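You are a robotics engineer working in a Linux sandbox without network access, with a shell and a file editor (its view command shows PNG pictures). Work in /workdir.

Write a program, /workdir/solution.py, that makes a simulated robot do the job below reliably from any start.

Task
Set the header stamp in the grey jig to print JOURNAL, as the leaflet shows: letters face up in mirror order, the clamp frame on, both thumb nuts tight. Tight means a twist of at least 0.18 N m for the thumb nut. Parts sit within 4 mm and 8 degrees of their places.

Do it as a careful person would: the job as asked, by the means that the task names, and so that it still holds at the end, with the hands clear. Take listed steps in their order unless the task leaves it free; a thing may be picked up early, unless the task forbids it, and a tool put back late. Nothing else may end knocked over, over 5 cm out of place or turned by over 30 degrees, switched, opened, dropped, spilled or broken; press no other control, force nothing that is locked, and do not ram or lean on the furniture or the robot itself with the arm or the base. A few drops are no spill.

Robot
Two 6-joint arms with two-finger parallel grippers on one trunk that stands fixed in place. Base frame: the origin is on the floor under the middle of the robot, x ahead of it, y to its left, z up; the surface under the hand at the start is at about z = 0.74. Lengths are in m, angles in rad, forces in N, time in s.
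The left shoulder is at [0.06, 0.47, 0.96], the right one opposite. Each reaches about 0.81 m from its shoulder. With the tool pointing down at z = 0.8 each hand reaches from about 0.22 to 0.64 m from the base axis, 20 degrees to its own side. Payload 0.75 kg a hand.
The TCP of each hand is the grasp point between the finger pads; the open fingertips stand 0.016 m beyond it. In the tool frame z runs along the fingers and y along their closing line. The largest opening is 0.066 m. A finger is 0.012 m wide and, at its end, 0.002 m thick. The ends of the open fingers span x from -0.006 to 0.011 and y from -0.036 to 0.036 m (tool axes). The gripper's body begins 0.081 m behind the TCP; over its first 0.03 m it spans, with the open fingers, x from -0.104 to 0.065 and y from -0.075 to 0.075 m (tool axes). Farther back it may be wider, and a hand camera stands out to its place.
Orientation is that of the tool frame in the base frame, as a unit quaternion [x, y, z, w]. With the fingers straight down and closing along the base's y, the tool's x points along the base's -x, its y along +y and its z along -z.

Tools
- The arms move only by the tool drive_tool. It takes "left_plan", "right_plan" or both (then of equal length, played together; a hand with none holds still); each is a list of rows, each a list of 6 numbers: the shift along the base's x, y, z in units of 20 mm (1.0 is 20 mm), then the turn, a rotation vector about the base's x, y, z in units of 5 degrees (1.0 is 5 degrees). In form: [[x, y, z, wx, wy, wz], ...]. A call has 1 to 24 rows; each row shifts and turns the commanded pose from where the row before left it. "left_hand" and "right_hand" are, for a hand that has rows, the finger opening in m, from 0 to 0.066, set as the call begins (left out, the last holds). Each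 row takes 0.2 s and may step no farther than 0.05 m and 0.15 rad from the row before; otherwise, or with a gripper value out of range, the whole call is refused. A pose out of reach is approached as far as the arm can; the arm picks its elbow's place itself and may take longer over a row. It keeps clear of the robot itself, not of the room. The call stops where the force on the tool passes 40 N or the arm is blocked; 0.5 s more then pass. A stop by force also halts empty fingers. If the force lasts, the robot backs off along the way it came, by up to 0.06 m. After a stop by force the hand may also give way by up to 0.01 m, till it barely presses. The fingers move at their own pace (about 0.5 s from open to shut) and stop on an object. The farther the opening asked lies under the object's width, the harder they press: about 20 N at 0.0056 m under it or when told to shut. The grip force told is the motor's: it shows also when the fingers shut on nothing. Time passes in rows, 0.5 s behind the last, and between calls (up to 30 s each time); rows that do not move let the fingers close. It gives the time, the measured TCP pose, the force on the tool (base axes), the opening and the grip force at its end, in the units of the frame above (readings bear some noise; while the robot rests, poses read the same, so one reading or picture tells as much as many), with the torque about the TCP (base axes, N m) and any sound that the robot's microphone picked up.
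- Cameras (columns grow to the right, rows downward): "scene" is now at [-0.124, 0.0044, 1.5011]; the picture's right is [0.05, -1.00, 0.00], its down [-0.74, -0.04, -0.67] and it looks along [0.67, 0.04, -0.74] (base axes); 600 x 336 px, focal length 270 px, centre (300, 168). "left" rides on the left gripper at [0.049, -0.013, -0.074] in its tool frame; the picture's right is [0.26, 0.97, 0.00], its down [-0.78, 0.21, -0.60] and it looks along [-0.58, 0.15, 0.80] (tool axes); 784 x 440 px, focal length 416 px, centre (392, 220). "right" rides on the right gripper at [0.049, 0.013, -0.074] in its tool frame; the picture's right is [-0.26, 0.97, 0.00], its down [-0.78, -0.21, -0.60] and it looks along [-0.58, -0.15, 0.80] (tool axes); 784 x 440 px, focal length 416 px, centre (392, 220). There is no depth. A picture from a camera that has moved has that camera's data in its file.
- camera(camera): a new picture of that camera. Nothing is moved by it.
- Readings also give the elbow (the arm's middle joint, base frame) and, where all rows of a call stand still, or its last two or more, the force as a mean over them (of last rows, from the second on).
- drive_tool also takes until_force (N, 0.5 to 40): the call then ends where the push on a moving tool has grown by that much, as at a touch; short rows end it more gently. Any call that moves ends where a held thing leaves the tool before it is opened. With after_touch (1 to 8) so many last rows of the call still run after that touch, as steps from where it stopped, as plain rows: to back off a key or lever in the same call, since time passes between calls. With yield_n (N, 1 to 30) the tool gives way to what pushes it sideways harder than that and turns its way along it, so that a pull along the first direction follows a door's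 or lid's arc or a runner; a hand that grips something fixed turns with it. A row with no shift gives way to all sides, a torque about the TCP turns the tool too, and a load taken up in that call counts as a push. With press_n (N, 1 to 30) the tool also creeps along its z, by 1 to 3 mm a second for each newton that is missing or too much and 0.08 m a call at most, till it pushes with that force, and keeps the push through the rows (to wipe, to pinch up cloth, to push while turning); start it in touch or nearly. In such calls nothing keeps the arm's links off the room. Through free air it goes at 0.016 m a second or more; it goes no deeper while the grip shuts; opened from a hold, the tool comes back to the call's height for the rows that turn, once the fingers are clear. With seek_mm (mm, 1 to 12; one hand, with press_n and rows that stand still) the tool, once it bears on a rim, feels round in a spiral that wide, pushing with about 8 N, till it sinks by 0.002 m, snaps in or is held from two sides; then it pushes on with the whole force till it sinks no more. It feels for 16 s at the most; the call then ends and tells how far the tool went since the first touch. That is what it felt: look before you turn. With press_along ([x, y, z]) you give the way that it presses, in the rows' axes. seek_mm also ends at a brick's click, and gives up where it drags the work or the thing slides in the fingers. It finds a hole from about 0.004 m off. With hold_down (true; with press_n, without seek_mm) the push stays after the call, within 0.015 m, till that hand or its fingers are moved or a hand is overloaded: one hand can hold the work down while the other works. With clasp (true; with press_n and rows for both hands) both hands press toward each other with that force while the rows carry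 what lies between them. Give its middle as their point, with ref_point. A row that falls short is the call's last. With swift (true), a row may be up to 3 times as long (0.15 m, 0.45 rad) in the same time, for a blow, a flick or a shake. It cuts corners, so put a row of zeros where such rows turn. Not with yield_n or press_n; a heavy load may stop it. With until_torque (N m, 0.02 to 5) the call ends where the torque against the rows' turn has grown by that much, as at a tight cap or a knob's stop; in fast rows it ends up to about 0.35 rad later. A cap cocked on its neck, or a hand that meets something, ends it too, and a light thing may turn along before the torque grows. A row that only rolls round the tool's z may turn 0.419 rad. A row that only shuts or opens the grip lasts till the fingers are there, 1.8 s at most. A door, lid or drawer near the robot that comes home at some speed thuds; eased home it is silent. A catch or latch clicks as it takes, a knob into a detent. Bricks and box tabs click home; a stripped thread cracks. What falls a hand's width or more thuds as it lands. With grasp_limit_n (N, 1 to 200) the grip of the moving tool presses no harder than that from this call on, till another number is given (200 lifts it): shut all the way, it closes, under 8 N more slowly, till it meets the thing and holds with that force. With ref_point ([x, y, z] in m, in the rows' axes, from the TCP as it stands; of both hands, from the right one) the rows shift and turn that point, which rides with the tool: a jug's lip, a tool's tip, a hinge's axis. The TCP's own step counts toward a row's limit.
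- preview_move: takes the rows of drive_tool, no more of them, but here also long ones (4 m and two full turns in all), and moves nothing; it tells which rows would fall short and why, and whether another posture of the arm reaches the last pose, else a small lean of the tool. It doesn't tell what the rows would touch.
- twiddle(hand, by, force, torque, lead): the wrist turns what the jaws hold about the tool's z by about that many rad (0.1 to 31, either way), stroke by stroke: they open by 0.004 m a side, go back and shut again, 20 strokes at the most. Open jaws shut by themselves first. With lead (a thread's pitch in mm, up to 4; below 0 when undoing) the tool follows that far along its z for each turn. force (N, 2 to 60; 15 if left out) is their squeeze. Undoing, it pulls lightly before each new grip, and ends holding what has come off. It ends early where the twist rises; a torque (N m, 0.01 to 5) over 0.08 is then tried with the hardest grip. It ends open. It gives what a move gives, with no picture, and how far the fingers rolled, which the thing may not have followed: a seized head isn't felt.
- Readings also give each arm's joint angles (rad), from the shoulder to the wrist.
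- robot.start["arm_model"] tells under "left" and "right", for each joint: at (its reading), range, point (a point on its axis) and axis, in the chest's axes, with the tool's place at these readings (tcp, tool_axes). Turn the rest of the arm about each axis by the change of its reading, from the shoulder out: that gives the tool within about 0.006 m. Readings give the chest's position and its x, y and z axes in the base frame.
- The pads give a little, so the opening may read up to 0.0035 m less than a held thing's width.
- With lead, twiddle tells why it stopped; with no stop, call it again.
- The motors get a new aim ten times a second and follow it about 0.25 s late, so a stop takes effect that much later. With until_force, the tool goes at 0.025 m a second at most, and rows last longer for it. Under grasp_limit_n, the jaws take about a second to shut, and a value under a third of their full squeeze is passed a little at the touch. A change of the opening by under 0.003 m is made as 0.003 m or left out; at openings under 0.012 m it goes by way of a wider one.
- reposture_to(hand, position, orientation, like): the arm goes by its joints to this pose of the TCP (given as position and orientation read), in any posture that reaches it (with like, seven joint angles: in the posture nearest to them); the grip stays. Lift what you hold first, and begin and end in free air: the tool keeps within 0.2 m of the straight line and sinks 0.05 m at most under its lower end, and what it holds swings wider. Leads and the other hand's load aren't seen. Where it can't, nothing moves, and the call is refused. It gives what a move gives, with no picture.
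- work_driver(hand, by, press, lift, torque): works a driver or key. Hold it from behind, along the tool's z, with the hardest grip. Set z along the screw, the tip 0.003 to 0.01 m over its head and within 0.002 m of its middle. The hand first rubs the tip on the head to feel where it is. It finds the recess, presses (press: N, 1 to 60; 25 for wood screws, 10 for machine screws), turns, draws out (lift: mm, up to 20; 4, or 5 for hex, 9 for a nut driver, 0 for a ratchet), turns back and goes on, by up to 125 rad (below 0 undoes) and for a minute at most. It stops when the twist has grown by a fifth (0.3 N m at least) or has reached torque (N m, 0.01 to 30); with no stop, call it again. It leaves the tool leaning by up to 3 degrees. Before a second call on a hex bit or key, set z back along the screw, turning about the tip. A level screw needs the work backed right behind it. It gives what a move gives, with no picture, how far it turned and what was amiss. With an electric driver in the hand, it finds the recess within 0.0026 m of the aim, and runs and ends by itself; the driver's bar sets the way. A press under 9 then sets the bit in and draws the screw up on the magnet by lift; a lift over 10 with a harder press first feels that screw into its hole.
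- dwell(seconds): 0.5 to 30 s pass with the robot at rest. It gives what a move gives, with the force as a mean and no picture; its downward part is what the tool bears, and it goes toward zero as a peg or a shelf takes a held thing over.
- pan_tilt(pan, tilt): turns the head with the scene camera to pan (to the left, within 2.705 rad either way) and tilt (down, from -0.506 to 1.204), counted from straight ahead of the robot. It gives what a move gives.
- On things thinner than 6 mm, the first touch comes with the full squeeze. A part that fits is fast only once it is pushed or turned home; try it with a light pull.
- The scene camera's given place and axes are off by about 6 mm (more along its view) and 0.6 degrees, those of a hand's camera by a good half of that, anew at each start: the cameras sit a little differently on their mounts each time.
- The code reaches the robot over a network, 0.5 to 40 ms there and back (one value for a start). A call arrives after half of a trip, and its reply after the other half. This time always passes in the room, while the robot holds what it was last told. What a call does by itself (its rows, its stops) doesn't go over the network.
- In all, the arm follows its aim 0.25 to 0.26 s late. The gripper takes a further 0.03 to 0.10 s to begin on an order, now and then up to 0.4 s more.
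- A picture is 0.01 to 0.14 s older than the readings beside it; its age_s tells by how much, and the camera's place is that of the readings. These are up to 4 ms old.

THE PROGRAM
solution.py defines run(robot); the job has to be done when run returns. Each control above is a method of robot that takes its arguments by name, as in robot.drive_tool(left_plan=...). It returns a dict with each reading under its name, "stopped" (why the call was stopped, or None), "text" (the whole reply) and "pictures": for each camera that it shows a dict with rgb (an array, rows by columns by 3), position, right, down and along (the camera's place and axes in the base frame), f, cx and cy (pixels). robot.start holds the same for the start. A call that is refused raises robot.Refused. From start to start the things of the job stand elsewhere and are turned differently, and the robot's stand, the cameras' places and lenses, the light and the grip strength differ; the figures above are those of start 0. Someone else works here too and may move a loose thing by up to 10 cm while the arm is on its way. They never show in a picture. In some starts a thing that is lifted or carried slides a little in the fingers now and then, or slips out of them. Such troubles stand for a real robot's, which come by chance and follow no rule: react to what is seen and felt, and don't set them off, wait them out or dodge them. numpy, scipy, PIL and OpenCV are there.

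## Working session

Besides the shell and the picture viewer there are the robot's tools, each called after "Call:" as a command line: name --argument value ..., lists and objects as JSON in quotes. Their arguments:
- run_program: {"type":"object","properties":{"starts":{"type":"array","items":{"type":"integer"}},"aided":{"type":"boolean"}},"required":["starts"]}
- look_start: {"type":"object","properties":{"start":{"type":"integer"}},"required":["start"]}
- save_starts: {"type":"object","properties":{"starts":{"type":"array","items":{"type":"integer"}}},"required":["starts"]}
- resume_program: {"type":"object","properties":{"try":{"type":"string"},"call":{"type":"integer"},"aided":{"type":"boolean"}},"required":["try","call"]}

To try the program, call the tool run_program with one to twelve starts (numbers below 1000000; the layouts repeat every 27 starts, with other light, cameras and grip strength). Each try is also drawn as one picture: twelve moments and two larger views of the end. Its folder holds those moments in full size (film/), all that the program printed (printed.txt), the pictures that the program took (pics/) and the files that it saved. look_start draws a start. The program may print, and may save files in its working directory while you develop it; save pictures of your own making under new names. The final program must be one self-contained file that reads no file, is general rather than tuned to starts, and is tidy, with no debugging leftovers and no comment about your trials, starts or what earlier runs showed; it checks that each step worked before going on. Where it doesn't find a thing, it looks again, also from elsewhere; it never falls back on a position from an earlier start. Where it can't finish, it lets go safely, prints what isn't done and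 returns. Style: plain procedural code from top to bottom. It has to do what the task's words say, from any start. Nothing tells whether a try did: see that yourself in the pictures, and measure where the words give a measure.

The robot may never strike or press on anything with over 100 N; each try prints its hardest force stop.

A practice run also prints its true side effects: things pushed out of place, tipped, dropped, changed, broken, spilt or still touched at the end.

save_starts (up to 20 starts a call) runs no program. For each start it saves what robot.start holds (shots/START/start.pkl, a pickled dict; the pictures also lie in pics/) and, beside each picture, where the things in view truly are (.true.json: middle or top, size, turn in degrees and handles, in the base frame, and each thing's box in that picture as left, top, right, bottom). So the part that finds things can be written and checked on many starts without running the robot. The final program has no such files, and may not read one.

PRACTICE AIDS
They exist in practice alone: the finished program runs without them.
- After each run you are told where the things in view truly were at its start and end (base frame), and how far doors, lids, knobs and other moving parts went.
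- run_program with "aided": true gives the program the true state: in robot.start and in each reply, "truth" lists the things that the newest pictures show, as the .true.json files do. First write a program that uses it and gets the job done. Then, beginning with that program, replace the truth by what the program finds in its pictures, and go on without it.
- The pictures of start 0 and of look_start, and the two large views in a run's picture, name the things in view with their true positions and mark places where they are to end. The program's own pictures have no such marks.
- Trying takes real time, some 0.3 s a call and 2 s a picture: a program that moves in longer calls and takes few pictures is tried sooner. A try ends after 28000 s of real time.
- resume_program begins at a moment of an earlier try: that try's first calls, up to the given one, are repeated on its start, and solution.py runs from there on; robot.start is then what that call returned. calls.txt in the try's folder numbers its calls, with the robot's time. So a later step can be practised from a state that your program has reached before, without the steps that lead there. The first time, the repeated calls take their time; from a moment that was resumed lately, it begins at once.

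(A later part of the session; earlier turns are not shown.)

Call:
run_program --starts '[43,48]' --aided true

```text
start 43: the program ran to its end; ended at 1191 s after 753 calls; force stops 0; side effects: none; picture: runs/030_start43/film.png
truly, at the start (base frame, m): letter block middle [0.352, 0.121, 0.76], turned -61.0 degrees; letter block middle [0.429, -0.305, 0.76], turned -113.0 degrees; letter block middle [0.489, -0.331, 0.76], turned -113.0 degrees; letter block middle [0.409, -0.351, 0.76], turned -113.0 degrees; letter block middle [0.409, 0.154, 0.76], turned -61.0 degrees; letter block middle [0.327, 0.165, 0.76], turned -61.0 degrees; letter block middle [0.385, 0.197, 0.76], turned -61.0 degrees; clamp frame middle [0.543, -0.061, 0.758], turned -91.0 degrees; thumb nut middle [0.559, 0.115, 0.746], turned -129.0 degrees; thumb nut middle [0.609, -0.14, 0.746], turned -110.0 degrees; teal type tray middle [0.368, 0.159, 0.745], turned -61.0 degrees; header stamp block middle [0.465, -0.08, 0.772], turned -90.0 degrees; frame rest middle [0.543, -0.061, 0.747], turned -91.0 degrees
truly, at the end (base frame, m): letter block middle [0.465, -0.115, 0.786], turned -90.0 degrees; letter block middle [0.465, -0.064, 0.786], turned -90.0 degrees; letter block middle [0.465, -0.031, 0.786], turned -90.0 degrees; clamp frame middle [0.466, -0.08, 0.782], turned -90.0 degrees; thumb nut middle [0.465, -0.172, 0.792], turned -7.0 degrees; thumb nut middle [0.465, 0.012, 0.792], turned -101.0 degrees; blue type tray middle [0.449, -0.341, 0.745], turned -113.0 degrees; fountain pen cap middle [0.428, -0.57, 0.777], turned -90.0 degrees; nib section middle [0.485, -0.57, 0.784], turned 90.0 degrees; fountain pen cap middle [0.428, -0.615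, 0.777], turned -90.0 degrees; teal type tray middle [0.368, 0.159, 0.745], turned -61.0 degrees; nib holder middle [0.455, -0.615, 0.767], turned -90.0 degrees; fountain pen cap middle [0.428, -0.66, 0.777], turned -90.0 degrees; nib section middle [0.485, -0.66, 0.784], turned 90.0 degrees; header stamp block middle [0.465, -0.08, 0.772], turned -90.0 degrees
JOURNAL is set, the frame is on and both nuts are tight.

start 48: the program ran to its end; ended at 1110 s after 598 calls; force stops 1, the hardest at 40 N; side effects: none; picture: runs/030_start48/film.png
truly, at the start (base frame, m): letter block middle [0.329, 0.108, 0.76], turned -86.0 degrees; letter block middle [0.464, -0.329, 0.76], turned -73.0 degrees; letter block middle [0.527, -0.31, 0.76], turned -73.0 degrees; letter block middle [0.478, -0.377, 0.76], turned -73.0 degrees; letter block middle [0.395, 0.112, 0.76], turned -86.0 degrees; letter block middle [0.326, 0.158, 0.76], turned -86.0 degrees; letter block middle [0.391, 0.162, 0.76], turned -86.0 degrees; clamp frame middle [0.558, -0.064, 0.758], turned -81.0 degrees; thumb nut middle [0.555, 0.301, 0.746], turned 11.0 degrees; thumb nut middle [0.652, -0.278, 0.746], turned -59.0 degrees; teal type tray middle [0.36, 0.135, 0.745], turned -86.0 degrees; header stamp block middle [0.465, -0.08, 0.772], turned -90.0 degrees; frame rest middle [0.558, -0.064, 0.747], turned -81.0 degrees; blue type tray middle [0.502, -0.343, 0.745], turned -73.0 degrees
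truly, at the end (base frame, m): letter block middle [0.465, -0.131, 0.786], turned -90.0 degrees; letter block middle [0.465, -0.116, 0.786], turned -90.0 degrees; letter block middle [0.465, -0.098, 0.786], turned -90.0 degrees; letter block middle [0.464, -0.082, 0.786], turned -90.0 degrees; letter block middle [0.464, -0.066, 0.786], turned -90.0 degrees; letter block middle [0.465, -0.048, 0.786], turned -90.0 degrees; letter block middle [0.464, -0.031, 0.786], turned -90.0 degrees; clamp frame middle [0.465, -0.081, 0.782], turned -90.0 degrees; thumb nut middle [0.464, 0.012, 0.792], turned 172.0 degrees; thumb nut middle [0.465, -0.172, 0.792], turned -136.0 degrees; fountain pen cap middle [0.428, -0.57, 0.777], turned -90.0 degrees; nib section middle [0.485, -0.57, 0.784], turned 90.0 degrees; blue type tray middle [0.502, -0.343, 0.745], turned -73.0 degrees; fountain pen cap middle [0.428, -0.615, 0.777], turned -90.0 degrees; nib holder middle [0.455, -0.615, 0.767], turned -90.0 degrees; fountain pen cap middle [0.428, -0.66, 0.777], turned -90.0 degrees
JOURNAL is set, the frame is on and both nuts are tight.
```

View /workdir/runs/030_start43/film.png

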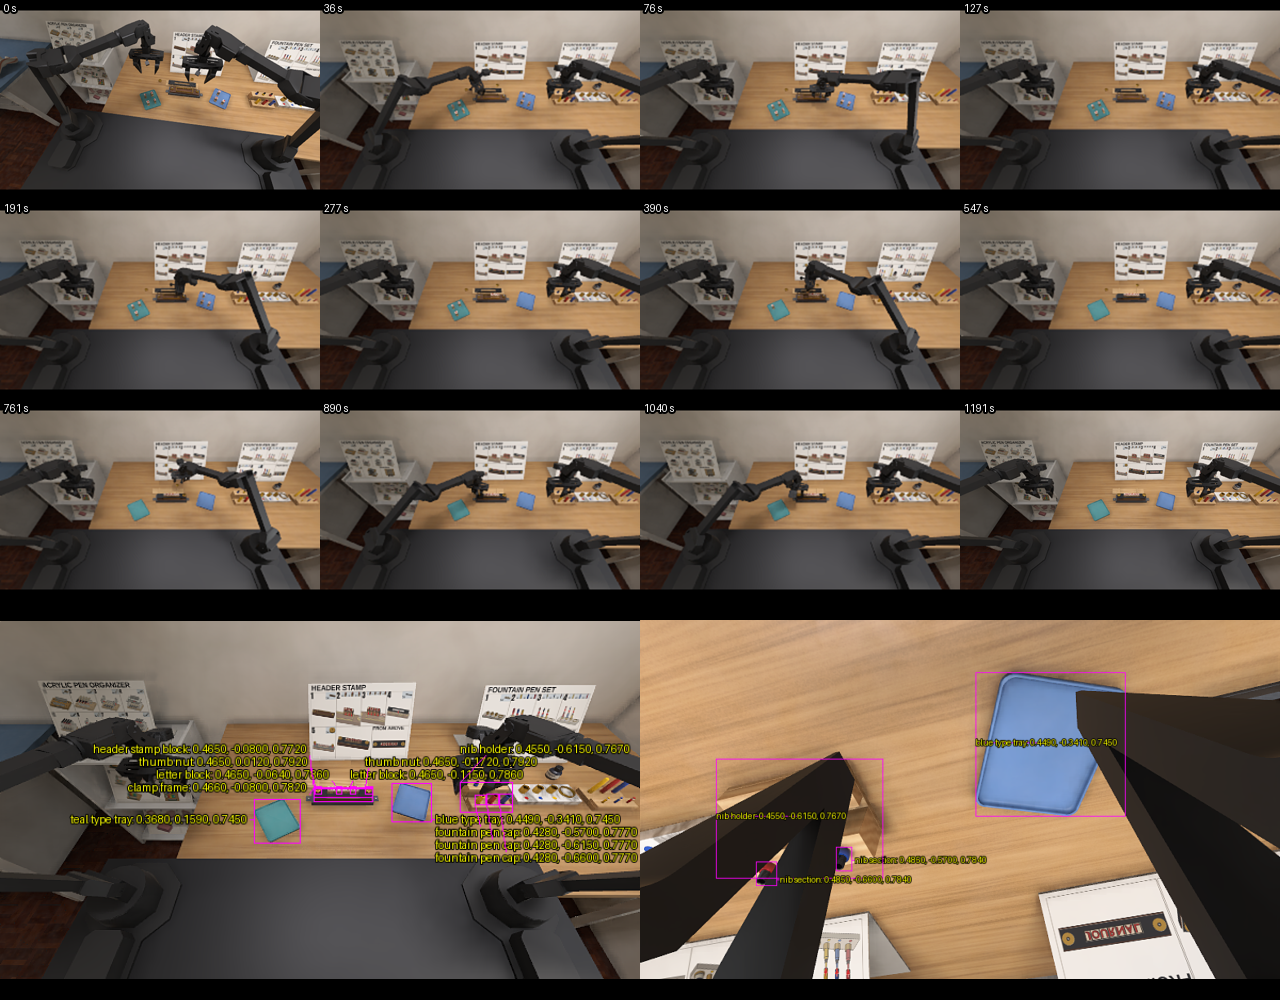

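```bash
cd /workdir && cat dev/sm.sh; sh dev/sm.sh runs/030_start43 170 | cut -c1-170 | tail -130
```

```text
grep -E 'SEATED|DONE|TIGHT|TWIST|END|False|!|Trace|Error|NONE' $1/log.txt | grep -v 'stamp .* False\|DONE.*True\|roll .* False' | cut -c1-${2:-150}
[52 137s]  SEATED J False -111.9 253.1 -27.6 -0.0 -0.1 29.2 in stamp -112.1 202.1 2.4 -0.0 -0.1 29.2
[52 137s]  plan J left cost 7.0 final False w 20.0 tool in part [-0.  0. 36.] z [ 0. -0. -1.] x [-0.  1. -0.] to 350.0 -5.0 740.0 0.0 0.0 0.0 lean 0
[55 147s]  SEATED J False -112.1 252.4 -27.0 0.1 -0.0 29.4 in stamp -113.5 200.9 3.0 0.1 -0.0 29.4
[59 153s]  plan left left cost 7.0 final False w 20.0 tool in part [-0.6  1.  35.4] z [-0.  0. -1.] x [0. 1. 0.] to 290.0 -5.0 740.0 0.0 0.0 90.0 lean 0
[67 166s]  SEATED J False -171.9 128.0 -32.0 -0.3 0.4 89.2 in stamp -172.6 76.1 -2.0 -0.3 0.3 89.2
[70 176s]  SEATED J False -172.2 128.3 -31.9 -0.2 0.0 90.1 in stamp -172.9 76.4 -1.9 -0.2 0.0 90.1
[85 197s]  SEATED J True -0.2 0.0 -0.1 -0.3 -0.3 0.3 in stamp -0.2 -50.9 29.9 -0.3 -0.3 0.3
[85 197s]  SEATED O False -38.4 -189.0 -26.8 0.0 -0.0 -22.9 in stamp -37.3 -225.1 3.2 0.0 -0.0 -22.9
[87 201s]  SEATED O False -37.9 -188.7 -26.5 -0.1 -0.2 -22.9 in stamp -36.8 -224.9 3.5 -0.1 -0.2 -22.9
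[101 219s]  SEATED O True -0.1 2.0 0.4 -0.2 -0.3 -0.1 in stamp -0.1 -33.9 30.4 -0.2 -0.3 -0.1
[101 219s]  SEATED U False 22.0 -234.5 -26.9 -0.0 -0.0 -22.4 in stamp 23.4 -251.1 3.1 -0.0 -0.0 -22.4
[103 224s]  SEATED U False 22.3 -234.5 -26.6 -0.0 -0.2 -22.8 in stamp 23.7 -251.2 3.4 -0.0 -0.2 -22.8
[118 243s]  SEATED U True 0.2 0.9 0.4 -0.4 -0.4 -0.5 in stamp 0.2 -15.9 30.4 -0.4 -0.4 -0.5
[118 243s]  SEATED R False -58.4 -271.4 -27.4 0.1 -0.1 -23.0 in stamp -56.9 -271.5 2.6 0.1 -0.1 -23.0
[120 247s]  SEATED R False -57.9 -270.7 -26.5 0.1 -0.3 -23.0 in stamp -56.3 -270.8 3.5 0.1 -0.3 -23.0
[135 268s]  SEATED R True -0.6 -1.3 0.3 -1.9 0.0 -0.0 in stamp -0.6 -3.2 30.3 -1.9 -0.0 -0.0
[135 268s]  SEATED N False -56.3 220.6 -27.2 -0.1 -0.1 29.6 in stamp -57.5 234.0 2.8 -0.1 -0.1 29.6
[135 268s]  plan N left cost 9.0 final False w 20.0 tool in part [-0.  0. 36.] z [ 0. -0. -1.] x [-0.  1. -0.] to 290.0 -5.0 740.0 0.0 0.0 90.0 lean 0
[138 280s]  SEATED N False -54.7 219.8 -26.3 0.0 -0.2 29.5 in stamp -55.9 233.2 3.7 0.0 -0.2 29.5
[142 287s]  plan left left cost 7.7 final False w 20.0 tool in part [-0.7  0.3 34.6] z [-0. -0. -1.] x [ 0.  1. -0.] to 290.0 -5.0 740.0 0.0 0.0 90.0 lean 0
[150 301s]  SEATED N False -172.3 65.7 -31.5 -0.0 -0.1 90.1 in stamp -172.7 78.5 -1.5 -0.0 -0.1 90.1
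[153 310s]   refind N False score 0.14 alike 0.02 n 170 moved -5.4 -12.3 -0.2 0.8 -0.7 0.4 | truth-est [80.4 13.   2.2] yaw 0.9 tilt 0
[153 310s]  SEATED N False -99.3 63.0 -29.9 -0.1 0.0 91.1 in stamp -99.6 76.2 0.1 -0.1 0.0 91.1
[155 317s]  SEATED N False -99.1 63.1 -30.7 -0.3 -0.1 90.8 in stamp -99.4 76.3 -0.7 -0.3 -0.1 90.8
[173 344s]  SEATED N True -0.2 -0.4 -0.5 -1.4 -0.3 0.4 in stamp -0.2 13.3 29.5 -1.4 -0.3 0.4
[173 344s]  SEATED A False -138.9 214.9 -27.5 0.1 -0.2 29.4 in stamp -139.9 245.1 2.5 0.1 -0.2 29.4
[173 344s]  plan A left cost 9.1 final False w 20.0 tool in part [-0.  0. 36.] z [ 0. -0. -1.] x [-0.  1. -0.] to 290.0 -5.0 740.0 0.0 0.0 90.0 lean 0
[176 354s]  SEATED A False -136.5 214.1 -27.6 0.2 -0.0 29.5 in stamp -137.6 244.3 2.4 0.2 -0.0 29.5
[179 358s]  plan left left cost 7.9 final False w 20.0 tool in part [-0.1 -0.2 35.4] z [ 0.01 -0.   -1.  ] x [ 0.  1. -0.] to 290.0 -5.0 740.0 0.0 0.0 90.0 lean 0
[187 370s]  SEATED A False -172.8 48.9 -32.0 0.4 -0.1 90.4 in stamp -173.0 79.0 -2.0 0.4 -0.1 90.4
[190 380s]  SEATED A False -173.1 48.7 -31.9 0.2 -0.2 90.4 in stamp -173.3 78.8 -1.9 0.2 -0.2 90.4
[204 401s]  SEATED A False -0.1 2.5 -0.2 -0.3 -0.3 0.1 in stamp -0.2 33.4 29.8 -0.3 -0.3 0.1
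[206 404s]  SEATED A False -0.4 2.7 -0.2 -0.2 -0.3 0.1 in stamp -0.4 33.6 29.8 -0.2 -0.3 0.1
[221 423s]  SEATED A False -0.0 2.4 -0.6 -0.3 -0.0 -0.0 in stamp -0.0 33.2 29.4 -0.3 -0.0 -0.0
[223 427s]  SEATED A False -0.0 2.7 -0.4 -0.2 -0.1 -0.1 in stamp -0.0 33.6 29.6 -0.2 -0.1 -0.1
[240 452s]  SEATED A True 0.9 1.9 -0.4 -0.2 -0.3 -0.3 in stamp 0.9 32.8 29.6 -0.2 -0.3 -0.3
[240 452s]  SEATED L False -81.4 230.0 -27.0 -0.1 -0.2 29.5 in stamp -82.4 278.1 3.0 -0.1 -0.2 29.5
[243 462s]  SEATED L False -78.9 227.8 -26.9 0.1 -0.2 29.4 in stamp -80.1 276.0 3.1 0.1 -0.2 29.4
[260 488s]  SEATED L True 0.3 0.6 0.7 0.0 -0.3 0.2 in stamp 0.3 49.8 30.7 0.0 -0.3 0.2
[260 488s]  SEATED frame False 75.1 19.8 -23.7 -0.2 -0.0 -0.5 in stamp 74.9 20.2 14.3 -0.2 -0.0 -0.5
[265 505s]  SEATED frame False 77.9 17.3 -27.1 -0.7 -0.2 -0.5 in stamp 77.8 17.8 10.9 -0.7 -0.2 -0.5
[280 539s]  SEATED frame True 0.8 -1.6 -1.2 -0.0 -0.2 0.2 in stamp 0.8 -1.6 36.8 -0.0 -0.2 0.2
[280 539s]  SEATED first nut False 92.6 288.5 -51.7 0.0 -0.1 0.3 in stamp 91.0 196.9 0.3 0.0 -0.1 0.3
[280 539s]  plan first nut left cost 7.4 final False w 25.5 tool in part [-1.8  1.5 20.1] z [ 0.16 -0.13 -0.98] x [-0.7  0.6 -0.2] to 365.0 -5.0 740.0 0.0 0.0 0.0 lean 0
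[283 550s]  SEATED first nut False 94.8 287.2 -50.6 0.3 0.1 0.3 in stamp 93.2 195.6 1.4 0.3 0.1 0.3
[288 558s]  plan left left cost 7.2 final False w 25.5 tool in part [-1.7  1.3 20.7] z [ 0.16 -0.13 -0.98] x [-0.7  0.6 -0.2] to 290.0 -5.0 740.0 -0.0 -0.0 -150.0 lean 0
[297 573s]  SEATED first nut False -173.1 173.0 -52.1 0.3 0.4 -149.6 in stamp -174.1 79.9 -0.1 0.3 0.4 -149.6
[301 586s]  SEATED first nut False -173.0 173.5 -52.5 0.2 0.4 -149.6 in stamp -174.0 80.4 -0.5 0.2 0.4 -149.6
[313 603s]  SEATED first nut True -0.4 0.3 0.6 0.2 -0.8 170.1 in stamp -0.4 -91.8 52.6 0.2 -0.8 170.1
[360 699s]    ! drive_tool stopped in row 12 (right hand): the torque grew by the amount asked; the commanded pose is now the measured one stopped in row 12 (right hand):
[409 750s]  TWIST 0.26
[413 755s] TIGHT first nut True ('-0.5 -91.5 46.5 0.1 -0.0 0.3', '| truth-est [ 2.6  3.9 -1. ] yaw 81.0 tilt 0') [-9.0]
[413 755s]  SEATED second nut False 140.6 -152.2 -51.7 0.0 -0.1 0.3 in stamp 141.5 -59.3 0.3 0.0 -0.1 0.3
[415 761s]  SEATED second nut False 142.5 -154.0 -51.9 0.1 -0.3 0.3 in stamp 143.4 -61.1 0.1 0.1 -0.3 0.3
[428 787s]  SEATED second nut True 0.1 -0.9 -0.3 -0.2 -0.1 30.3 in stamp 0.1 91.2 51.7 -0.2 -0.1 30.3
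[437 807s]    ! drive_tool stopped in row 10 (left hand): the torque grew by the amount asked; the commanded pose is now the measured one stopped in row 10 (left hand): t
[453 827s]    line_up False 8.4 1.2 14.4 -1.1 -1.0 0.7 z 57.0
[458 835s]    ! drive_tool stopped in row 10 (left hand): the torque grew by the amount asked; the commanded pose is now the measured one stopped in row 10 (left hand): t
[479 863s]    ! drive_tool stopped in row 4 (left hand): the torque grew by the amount asked; the commanded pose is now the measured one stopped in row 4 (left hand): the
[500 890s]    ! drive_tool stopped in row 7 (left hand): the torque grew by the amount asked; the commanded pose is now the measured one stopped in row 7 (left hand): the
[520 918s]    ! drive_tool stopped in row 10 (left hand): the torque grew by the amount asked; the commanded pose is now the measured one stopped in row 10 (left hand): t
[537 941s]    ! drive_tool stopped in row 9 (left hand): the torque grew by the amount asked; the commanded pose is now the measured one stopped in row 9 (left hand): the
[553 962s]    ! drive_tool stopped in row 11 (left hand): the torque grew by the amount asked; the commanded pose is now the measured one stopped in row 11 (left hand): t
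[570 986s]    ! drive_tool stopped in row 10 (left hand): the torque grew by the amount asked; the commanded pose is now the measured one stopped in row 10 (left hand): t
[666 1083s]  TWIST 0.09
[670 1087s] TIGHT second nut False ('-0.7 93.2 48.0 -0.1 -0.1 0.3', '| truth-est [ 1.8  4.1 -0.5] yaw -65.0 tilt 0') [-7.0, 25.0]
[670 1087s]  SEATED second nut True -0.7 1.1 -4.0 -0.1 -0.1 0.3 in stamp -0.7 93.2 48.0 -0.1 -0.1 0.3
[678 1100s]    ! drive_tool stopped in row 9 (left hand): the torque grew by the amount asked; the commanded pose is now the measured one stopped in row 9 (left hand): th
[696 1126s]    ! drive_tool stopped in row 13 (left hand): the torque grew by the amount asked; the commanded pose is now the measured one stopped in row 13 (left hand): 
[748 1182s]  TWIST 0.26
[752 1186s] TIGHT second nut True ('-0.7 92.5 46.8 -0.2 0.0 0.3', '| truth-est [ 1.8  3.9 -1.3] yaw -11.0 tilt 0') [-7.0, -101.0]
[753 1191s] END real 1653s cpu 144s
```

```bash
cd /workdir && awk -F'[][ ]' '$2>=428 && $2<=700' runs/030_start43/log.txt | grep -v 'miss \|fingers' | cut -c1-140 | head -150
```

```text
[428 787s]   refind second nut True score 0.67 alike 0.88 n 139 moved -2.4 -2.0 0.7 -0.6 0.5 -0.0 | truth-est [ 1.   5.2 -0.2] yaw -20.0 til
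[428 787s]  SEATED second nut True 0.1 -0.9 -0.3 -0.2 -0.1 30.3 in stamp 0.1 91.2 51.7 -0.2 -0.1 30.3
[428 787s] PART second nut real 1021s cpu 141s
[435 803s]    line_up True 0.3 0.9 -1.8 -0.1 0.2 0.1 z 57.0
[437 807s]    ! drive_tool stopped in row 10 (left hand): the torque grew by the amount asked; the commanded pose is now the measured one st
[437 807s]    roll 5.70 False q5 0.24 twist -0.05 gap 24.1 pads [ 0.7 91.9 54.2]
[442 815s]    line_up True -1.1 -0.5 -0.9 0.0 0.0 0.1 z 57.0
[444 816s]    roll 0.07 True q5 0.30 twist 0.06 gap 24.1 pads [-0.2 91.9 55.7]
[445 817s]    roll 0.07 True q5 0.37 twist 0.07 gap 24.1 pads [ 0.  91.8 55.5]
[446 818s]    roll 0.07 True q5 0.43 twist 0.01 gap 24.1 pads [-0.7 92.3 55.7]
[447 819s]    roll 0.07 True q5 0.50 twist 0.03 gap 24.3 pads [-0.4 92.2 55.5]
[448 820s]    roll 0.07 True q5 0.56 twist 0.07 gap 24.1 pads [-0.6 92.2 55.6]
[453 827s]    line_up False 8.4 1.2 14.4 -1.1 -1.0 0.7 z 57.0
[456 830s]    line_up True -0.4 0.7 -0.8 0.1 0.1 0.2 z 57.0
[458 835s]    ! drive_tool stopped in row 10 (left hand): the torque grew by the amount asked; the commanded pose is now the measured one st
[458 835s]    roll 5.70 False q5 0.41 twist 0.03 gap 24.4 pads [-0.4 92.  54.7]
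[463 842s]    line_up True -0.8 -0.8 -1.8 -0.1 0.1 0.0 z 57.0
[465 844s]    roll 0.07 True q5 0.46 twist 0.06 gap 24.4 pads [ 0.3 91.6 54.4]
[466 845s]    roll 0.07 True q5 0.52 twist 0.14 gap 24.4 pads [ 0.1 91.6 54.5]
[467 846s]    roll 0.07 True q5 0.59 twist 0.12 gap 24.4 pads [ 0.  91.6 54.6]
[468 846s]    roll 0.07 True q5 0.65 twist 0.14 gap 24.4 pads [-0.3 91.6 54.7]
[469 847s]    roll 0.07 True q5 0.71 twist 0.11 gap 24.4 pads [-0.3 91.5 54.7]
[477 860s]    line_up True -1.0 0.1 -2.4 0.3 0.4 0.1 z 57.0
[479 863s]    ! drive_tool stopped in row 4 (left hand): the torque grew by the amount asked; the commanded pose is now the measured one sto
[479 863s]    roll 5.70 False q5 -1.73 twist -0.03 gap 24.4 pads [-1.2 91.8 54.5]
[484 870s]    line_up True 0.6 0.5 -1.6 -0.1 -0.2 0.0 z 57.0
[486 872s]    roll 0.07 True q5 -1.67 twist 0.07 gap 24.8 pads [ 0.5 92.8 55.2]
[487 872s]    roll 0.07 True q5 -1.61 twist 0.05 gap 24.8 pads [ 0.4 92.8 55.3]
[488 873s]    roll 0.07 True q5 -1.54 twist 0.03 gap 24.8 pads [ 0.8 92.6 55.1]
[489 874s]    roll 0.07 True q5 -1.47 twist 0.05 gap 24.8 pads [ 0.8 92.5 55.1]
[490 874s]    roll 0.07 True q5 -1.41 twist 0.04 gap 24.8 pads [ 0.8 92.5 55.1]
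[498 886s]    line_up True -0.0 0.6 -2.0 0.0 0.1 -0.0 z 57.0
[500 890s]    ! drive_tool stopped in row 7 (left hand): the torque grew by the amount asked; the commanded pose is now the measured one sto
[500 890s]    roll 5.70 False q5 -0.56 twist -0.09 gap 24.8 pads [ 0.5 91.7 54.5]
[506 900s]    line_up True -1.1 0.5 -1.4 0.3 0.1 -0.1 z 57.0
[508 901s]    roll 0.07 True q5 -0.50 twist 0.08 gap 24.8 pads [-1.2 92.5 55.5]
[509 902s]    roll 0.07 True q5 -0.44 twist 0.03 gap 24.8 pads [-1.1 92.5 55.5]
[510 903s]    roll 0.07 True q5 -0.37 twist 0.04 gap 24.8 pads [-0.7 92.4 55.3]
[511 904s]    roll 0.07 True q5 -0.31 twist 0.07 gap 24.6 pads [-0.6 92.4 55.3]
[512 904s]    roll 0.07 True q5 -0.24 twist 0.02 gap 24.6 pads [-0.4 92.6 55.3]
[518 913s]    line_up True -0.4 -0.4 0.2 -0.1 -0.2 0.1 z 57.0
[520 918s]    ! drive_tool stopped in row 10 (left hand): the torque grew by the amount asked; the commanded pose is now the measured one st
[520 918s]    roll 5.70 False q5 0.89 twist -0.09 gap 24.3 pads [-1.9 92.6 54.9]
[524 924s]    line_up True -0.7 -0.1 -0.7 0.2 0.1 0.2 z 57.0
[526 925s]    roll 0.07 True q5 0.94 twist 0.09 gap 24.4 pads [-0.5 91.8 55.8]
[527 926s]    roll 0.07 True q5 1.01 twist 0.04 gap 24.4 pads [-0.6 91.8 55.8]
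[528 927s]    roll 0.07 True q5 1.07 twist 0.10 gap 24.4 pads [-0.6 91.8 55.7]
[529 928s]    roll 0.07 True q5 1.14 twist 0.06 gap 24.4 pads [-0.8 91.8 55.7]
[530 928s]    roll 0.07 True q5 1.20 twist 0.04 gap 24.4 pads [-1.  91.8 55.8]
[535 936s]    line_up True 0.6 -0.3 -1.4 -0.0 -0.1 0.2 z 57.0
[537 941s]    ! drive_tool stopped in row 9 (left hand): the torque grew by the amount asked; the commanded pose is now the measured one sto
[537 941s]    roll 5.70 False q5 0.54 twist -0.07 gap 24.3 pads [-0.2 92.9 54.4]
[541 946s]    line_up True -0.8 -0.1 -0.1 -0.1 0.2 0.2 z 57.0
[543 948s]    roll 0.07 True q5 0.59 twist 0.02 gap 24.4 pads [-0.9 92.1 56.9]
[544 949s]    roll 0.07 True q5 0.66 twist 0.04 gap 24.4 pads [-1.2 92.1 56.9]
[545 950s]    roll 0.07 True q5 0.72 twist 0.09 gap 24.4 pads [-0.8 92.1 56.6]
[546 950s]    roll 0.07 True q5 0.79 twist 0.02 gap 24.4 pads [-1.2 92.2 56.7]
[547 951s]    roll 0.07 True q5 0.85 twist 0.11 gap 24.4 pads [-1.2 92.2 56.6]
[551 957s]    line_up True -0.5 -0.8 0.7 0.2 -0.2 0.0 z 57.0
[553 962s]    ! drive_tool stopped in row 11 (left hand): the torque grew by the amount asked; the commanded pose is now the measured one st
[553 962s]    roll 5.70 False q5 1.14 twist 0.00 gap 24.4 pads [-1.8 93.7 55.1]
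[557 968s]    line_up True -0.8 0.3 -1.7 0.2 0.0 -0.1 z 57.0
[559 970s]    roll 0.07 True q5 1.20 twist -0.01 gap 24.8 pads [-1.  92.4 55.5]
[560 970s]    roll 0.07 True q5 1.27 twist 0.09 gap 24.8 pads [-0.9 92.4 55.3]
[561 971s]    roll 0.07 True q5 1.33 twist 0.08 gap 24.8 pads [-0.9 92.3 55.3]
[562 972s]    roll 0.07 True q5 1.40 twist 0.07 gap 24.8 pads [-0.9 92.3 55.2]
[563 973s]    roll 0.07 True q5 1.46 twist 0.05 gap 24.8 pads [-0.6 92.3 55. ]
[568 981s]    line_up True -0.9 -0.4 1.6 0.3 0.4 -0.1 z 57.0
[570 986s]    ! drive_tool stopped in row 10 (left hand): the torque grew by the amount asked; the commanded pose is now the measured one st
[570 986s]    roll 5.70 False q5 0.64 twist -0.06 gap 24.4 pads [ 0.  93.1 54.4]
[573 989s]    line_up True -0.7 0.4 -1.4 -0.0 0.0 0.4 z 57.0
[575 991s]    roll 0.07 True q5 0.69 twist 0.08 gap 24.3 pads [-1.9 93.  54.9]
[576 992s]    roll 0.07 True q5 0.76 twist 0.09 gap 24.3 pads [-1.9 93.  55. ]
[577 993s]    roll 0.07 True q5 0.82 twist 0.15 gap 24.3 pads [-1.9 92.9 55. ]
[578 994s]    roll 0.07 True q5 0.88 twist 0.10 gap 24.3 pads [-1.9 92.9 55.1]
[579 994s]    roll 0.07 True q5 0.95 twist 0.14 gap 24.3 pads [-1.5 92.7 55. ]
[583 1000s]    line_up True 0.2 -1.0 1.0 -0.2 -0.2 0.0 z 57.0
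[585 1002s]    roll 0.07 True q5 1.00 twist 0.05 gap 24.9 pads [-0.5 91.  57.9]
[586 1002s]    roll 0.07 True q5 1.06 twist 0.04 gap 24.9 pads [-0.6 91.  57.8]
[587 1003s]    roll 0.07 True q5 1.13 twist 0.06 gap 25.0 pads [-0.4 91.  57.5]
[588 1004s]    roll 0.07 True q5 1.21 twist 0.03 gap 25.0 pads [-0.6 91.1 57.7]
[589 1005s]    roll 0.07 True q5 1.26 twist 0.10 gap 25.0 pads [-0.5 91.  57.5]
[592 1008s]    line_up True -0.4 0.0 -0.3 -0.0 0.2 0.1 z 57.0
[594 1010s]    roll 0.07 True q5 1.32 twist 0.06 gap 24.9 pads [-0.3 92.1 56.4]
[595 1011s]    roll 0.07 True q5 1.39 twist 0.07 gap 24.9 pads [-0.2 92.1 56.1]
[596 1012s]    roll 0.07 True q5 1.45 twist 0.06 gap 24.8 pads [-0.6 92.3 56.2]
[597 1013s]    roll 0.07 True q5 1.52 twist 0.03 gap 24.8 pads [-0.7 92.3 56.2]
[598 1014s]    roll 0.07 True q5 1.58 twist 0.02 gap 24.8 pads [-0.3 92.  56.1]
[601 1017s]    line_up True -0.2 -0.7 1.6 -0.2 -0.1 -0.1 z 57.0
[603 1019s]    roll 0.07 True q5 1.64 twist 0.02 gap 24.9 pads [-0.3 91.7 57.6]
[604 1020s]    roll 0.07 True q5 1.71 twist -0.03 gap 24.9 pads [-0.2 91.7 57.6]
[605 1021s]    roll 0.07 True q5 1.77 twist 0.04 gap 24.9 pads [-0.3 91.8 57.5]
[606 1021s]    roll 0.07 True q5 1.84 twist 0.04 gap 24.9 pads [-0.3 91.8 57.5]
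[607 1022s]    roll 0.07 True q5 1.91 twist 0.01 gap 24.8 pads [-0.3 91.8 57.5]
[610 1026s]    line_up True 0.0 0.1 -0.7 0.3 0.3 -0.0 z 57.0
[612 1028s]    roll 0.07 True q5 1.97 twist 0.03 gap 24.8 pads [ 0.1 92.  56.1]
[613 1028s]    roll 0.07 True q5 2.03 twist 0.03 gap 24.8 pads [ 0.3 92.  55.8]
[614 1029s]    roll 0.07 True q5 2.10 twist 0.02 gap 24.8 pads [ 0.  92.1 55.9]
[615 1030s]    roll 0.07 True q5 2.16 twist 0.05 gap 24.8 pads [-0.  92.2 55.8]
[616 1031s]    roll 0.07 True q5 2.23 twist 0.03 gap 24.6 pads [ 0.  92.2 55.8]
[619 1034s]    line_up True 0.4 0.1 0.4 -0.2 -0.2 -0.1 z 57.0
[621 1036s]    roll 0.07 True q5 2.29 twist -0.00 gap 24.6 pads [ 0.1 92.3 56.6]
[622 1037s]    roll 0.07 True q5 2.35 twist 0.02 gap 24.6 pads [-0.  92.2 56.5]
[623 1038s]    roll 0.07 True q5 2.42 twist 0.02 gap 24.6 pads [-0.  92.3 56.4]
[624 1038s]    roll 0.07 True q5 2.48 twist 0.05 gap 24.6 pads [-0.  92.3 56.3]
[625 1039s]    roll 0.07 True q5 2.55 twist 0.02 gap 24.6 pads [-0.1 92.3 56.2]
[629 1046s]    line_up True -0.2 -0.3 -0.8 0.2 0.0 0.1 z 57.0
[631 1048s]    roll 0.07 True q5 -2.80 twist 0.04 gap 24.9 pads [-0.2 91.9 56. ]
[632 1048s]    roll 0.07 True q5 -2.74 twist 0.11 gap 25.0 pads [ 0.  91.8 55.7]
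[633 1049s]    roll 0.07 True q5 -2.67 twist 0.04 gap 25.0 pads [-0.3 91.8 55.9]
[634 1050s]    roll 0.07 True q5 -2.61 twist 0.07 gap 25.0 pads [-0.  91.6 55.4]
[635 1051s]    roll 0.07 True q5 -2.54 twist 0.12 gap 25.0 pads [-0.1 91.6 55.3]
[639 1056s]    line_up True -1.1 -0.0 -1.9 0.3 0.1 0.1 z 57.0
[641 1058s]    roll 0.07 True q5 -2.48 twist 0.04 gap 24.9 pads [-0.8 92.9 54.5]
[642 1058s]    roll 0.07 True q5 -2.43 twist 0.05 gap 24.9 pads [-0.6 92.7 54.6]
[643 1059s]    roll 0.07 True q5 -2.36 twist 0.05 gap 25.0 pads [-0.  92.8 54.1]
[644 1060s]    roll 0.07 True q5 -2.29 twist 0.10 gap 25.0 pads [-0.  92.8 54.1]
[645 1061s]    roll 0.07 True q5 -2.23 twist 0.09 gap 25.0 pads [-0.  92.7 54. ]
[648 1064s]    line_up True 0.7 0.6 0.3 0.1 -0.0 -0.1 z 57.0
[650 1066s]    roll 0.07 True q5 -2.18 twist 0.11 gap 25.0 pads [ 0.3 92.4 56.9]
[651 1067s]    roll 0.07 True q5 -2.11 twist 0.03 gap 25.0 pads [ 0.1 92.4 57. ]
[652 1068s]    roll 0.07 True q5 -2.04 twist 0.08 gap 25.0 pads [ 0.1 92.4 57. ]
[653 1068s]    roll 0.07 True q5 -1.98 twist 0.13 gap 25.0 pads [ 0.4 92.5 56.6]
[654 1069s]    roll 0.07 True q5 -1.91 twist 0.10 gap 25.2 pads [ 0.4 92.5 56.5]
[660 1078s]    line_up True -0.3 0.7 -1.8 0.3 0.0 0.2 z 57.0
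[662 1080s]    roll 0.07 True q5 -1.86 twist 0.02 gap 25.0 pads [-0.4 91.7 55.4]
[663 1081s]    roll 0.07 True q5 -1.80 twist 0.09 gap 24.9 pads [-0.8 91.7 55.4]
[664 1082s]    roll 0.07 True q5 -1.73 twist 0.09 gap 24.9 pads [-0.9 91.7 55.2]
[665 1082s]    roll 0.07 True q5 -1.66 twist -0.01 gap 24.9 pads [-0.  91.6 55.1]
[666 1083s]    roll 0.07 True q5 -1.60 twist 0.05 gap 24.9 pads [-0.1 91.6 55. ]
[666 1083s]  TWIST 0.09
[670 1087s]   refind second nut True score 0.81 alike 0.87 n 138 moved -0.7 1.1 2.0 -0.1 -0.1 -0.0 | truth-est [ 1.8  4.1 -0.5] yaw -65.0 ti
[670 1087s] TIGHT second nut False ('-0.7 93.2 48.0 -0.1 -0.1 0.3', '| truth-est [ 1.8  4.1 -0.5] yaw -65.0 tilt 0') [-7.0, 25.0]
[670 1087s]  SEATED second nut True -0.7 1.1 -4.0 -0.1 -0.1 0.3 in stamp -0.7 93.2 48.0 -0.1 -0.1 0.3
[670 1087s] PART second nut real 1494s cpu 143s
[676 1095s]    line_up True -0.3 0.8 -0.8 0.2 0.0 -0.2 z 57.0
[678 1100s]    ! drive_tool stopped in row 9 (left hand): the torque grew by the amount asked; the commanded pose is now the measured one st
[678 1100s]    roll 5.70 False q5 0.29 twist -0.10 gap 24.9 pads [-0.6 92.7 54. ]
[683 1107s]    line_up True 1.1 -0.5 1.0 -0.4 -0.3 0.4 z 57.0
[685 1108s]    roll 0.07 True q5 0.33 twist 0.05 gap 25.0 pads [ 0.3 91.  57.4]
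[686 1109s]    roll 0.07 True q5 0.40 twist 0.09 gap 25.0 pads [ 0.2 90.9 57.4]
[687 1110s]    roll 0.07 True q5 0.46 twist 0.12 gap 25.0 pads [-0.  90.9 57.4]
[688 1111s]    roll 0.07 True q5 0.52 twist 0.10 gap 25.0 pads [-0.1 90.8 57.4]
[689 1112s]    roll 0.07 True q5 0.60 twist 0.09 gap 25.0 pads [-0.3 90.7 57.3]
[694 1119s]    line_up True 1.0 -0.6 -0.4 -0.2 -0.1 0.1 z 57.0
[696 1126s]    ! drive_tool stopped in row 13 (left hand): the torque grew by the amount asked; the commanded pose is now the measured one s
[696 1126s]    roll 5.70 False q5 2.13 twist -0.21 gap 24.8 pads [-0.9 92.7 54.8]
[700 1131s]    line_up True 0.2 -0.3 0.7 0.1 0.1 0.6 z 57.0
```

```bash
cd /workdir && sh dev/sm.sh runs/030_start48 170 | grep -v 'SEATED.*False'| cut -c1-200 | tail -60
```

```text
[71 163s]  SEATED J True 0.7 3.9 0.8 -0.2 -0.1 -0.1 in stamp 0.7 -47.0 30.8 -0.2 -0.1 -0.1
[88 188s]  SEATED O True 0.1 -1.0 0.8 -2.1 0.2 0.4 in stamp 0.1 -36.6 30.8 -2.1 0.1 0.4
[106 215s]  SEATED U True 0.0 2.1 0.1 0.1 -0.0 0.0 in stamp 0.0 -16.7 30.1 0.1 -0.0 0.0
[125 245s]  SEATED R True -0.2 -1.0 0.6 -1.6 0.0 -0.1 in stamp -0.2 -3.4 30.6 -1.6 0.0 -0.1
[125 245s]  plan N left cost 8.8 final False w 20.0 tool in part [-0.  0. 36.] z [ 0. -0. -1.] x [-0.  1. -0.] to 290.0 -5.0 740.0 0.0 0.0 90.0 lean 0
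[131 261s]  plan left left cost 7.5 final False w 20.0 tool in part [-0.1 -0.  35.8] z [ 0. -0. -1.] x [-0.  1. -0.] to 290.0 -5.0 740.0 0.0 0.0 90.0 lean 0
[159 310s]  SEATED N True 1.0 1.9 0.3 -0.2 -0.3 -0.1 in stamp 1.0 15.6 30.3 -0.2 -0.3 -0.1
[181 350s]  SEATED A True 0.0 -0.9 -0.1 -1.3 -0.3 0.2 in stamp 0.0 30.4 29.9 -1.3 -0.3 0.2
[199 382s]  SEATED L True -0.0 3.0 0.8 0.3 0.1 0.0 in stamp -0.1 50.0 30.8 0.3 0.1 0.0
[211 410s]    ! drive_tool stopped in row 8 (right hand): the held thing left the tool; the commanded pose is now the measured one stopped in row 8 (right hand): the held
[222 448s]  plan frame right cost 12.5 final False w 48.2 tool in part [ -3.3 -81.9  18.4] z [ 0.21  0.   -0.98] x [-1.   0.  -0.2] to 365.0 -80.0 739.8 0.0 0.0 0.0 lean 
[228 467s]    line_up False -1.3 2.8 2.3 0.2 -0.4 0.2 z 17.6
[230 470s]  plan frame right cost 12.4 final False w 48.2 tool in part [ -3.3 -81.9  18.4] z [ 0.21  0.   -0.98] x [-1.   0.  -0.2] to 365.0 -80.0 739.8 0.0 0.0 0.0 lean 
[238 503s]  plan right right cost 7.6 final False w 48.2 tool in part [ -1.7 -81.9  17.7] z [ 0.21 -0.   -0.98] x [-1.  -0.  -0.2] to 365.0 -80.0 739.8 0.0 0.0 0.0 lean 0
[243 518s]    ! drive_tool stopped in row 1 (right hand): the force on the tool passed its limit at 40 N (the readings are from after the stop); the commanded pose is now
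[270 565s]  SEATED frame True 0.2 0.2 -0.2 0.1 0.2 -0.1 in stamp 0.2 0.2 37.8 0.1 0.2 -0.1
[278 582s]    ! drive_tool stopped in row 7 (right hand): the held thing left the tool; the commanded pose is now the measured one stopped in row 7 (right hand): the held
[288 605s]  plan first nut right cost 50.2 final False w 25.5 tool in part [ 3.5 -6.1 -4.6] z [-0.32  0.56  0.77] x [-0.4  0.7 -0.6] to 365.0 -86.5 752.6 -69.3 69.3 69.3 
[294 617s]  plan right right cost 47.3 final False w 25.5 tool in part [ 3.5 -6.5 -4.7] z [-0.32  0.55  0.77] x [-0.4  0.7 -0.6] to 365.0 -11.5 752.6 -86.0 -31.3 -31.3 le
[310 659s]  plan first nut left cost 10.9 final False w 25.5 tool in part [ 0.   9.1 14.7] z [-0.   -0.83 -0.56] x [ 0.   0.6 -0.8] to 363.1 -5.0 741.7 0.0 13.0 0.0 lean 
[316 676s]  plan left left cost 9.4 final False w 25.5 tool in part [ 1.   7.3 15.9] z [ 0.   -0.83 -0.56] x [-0.   0.6 -0.8] to 363.1 -5.0 741.7 10.2 10.2 89.6 lean 13
[344 733s]  SEATED first nut True 0.5 0.4 -0.5 -0.1 -0.1 169.8 in stamp 0.5 -91.7 51.5 -0.1 -0.1 169.8
[389 825s]    ! drive_tool stopped in row 10 (right hand): the torque grew by the amount asked; the commanded pose is now the measured one stopped in row 10 (right hand):
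[436 869s]  TWIST 0.32
[440 872s] TIGHT first nut True ('-0.4 -91.5 46.1 0.1 -0.2 0.1', '| truth-est [-1.4  2.1 -0.6] yaw -47.0 tilt 0') [-137.0]
[456 903s]  SEATED second nut True -1.0 0.6 1.3 -0.5 0.2 -170.0 in stamp -1.0 92.7 53.3 -0.5 0.2 -170.0
[465 918s]    ! drive_tool stopped in row 8 (left hand): the torque grew by the amount asked; the commanded pose is now the measured one stopped in row 8 (left hand): the
[481 940s]    ! drive_tool stopped in row 11 (left hand): the torque grew by the amount asked; the commanded pose is now the measured one stopped in row 11 (left hand): t
[504 978s]    ! drive_tool stopped in row 10 (left hand): the torque grew by the amount asked; the commanded pose is now the measured one stopped in row 10 (left hand): t
[543 1049s]    ! drive_tool stopped in row 9 (left hand): the torque grew by the amount asked; the commanded pose is now the measured one stopped in row 9 (left hand): th
[593 1099s]  TWIST 0.43
[597 1105s] TIGHT second nut True ('-0.4 91.9 46.3 0.1 -0.0 0.1', '| truth-est [-2.9  2.6 -0.8] yaw 82.0 tilt 0') [172.0, -136.0]
[598 1110s] END real 1540s cpu 204s
```

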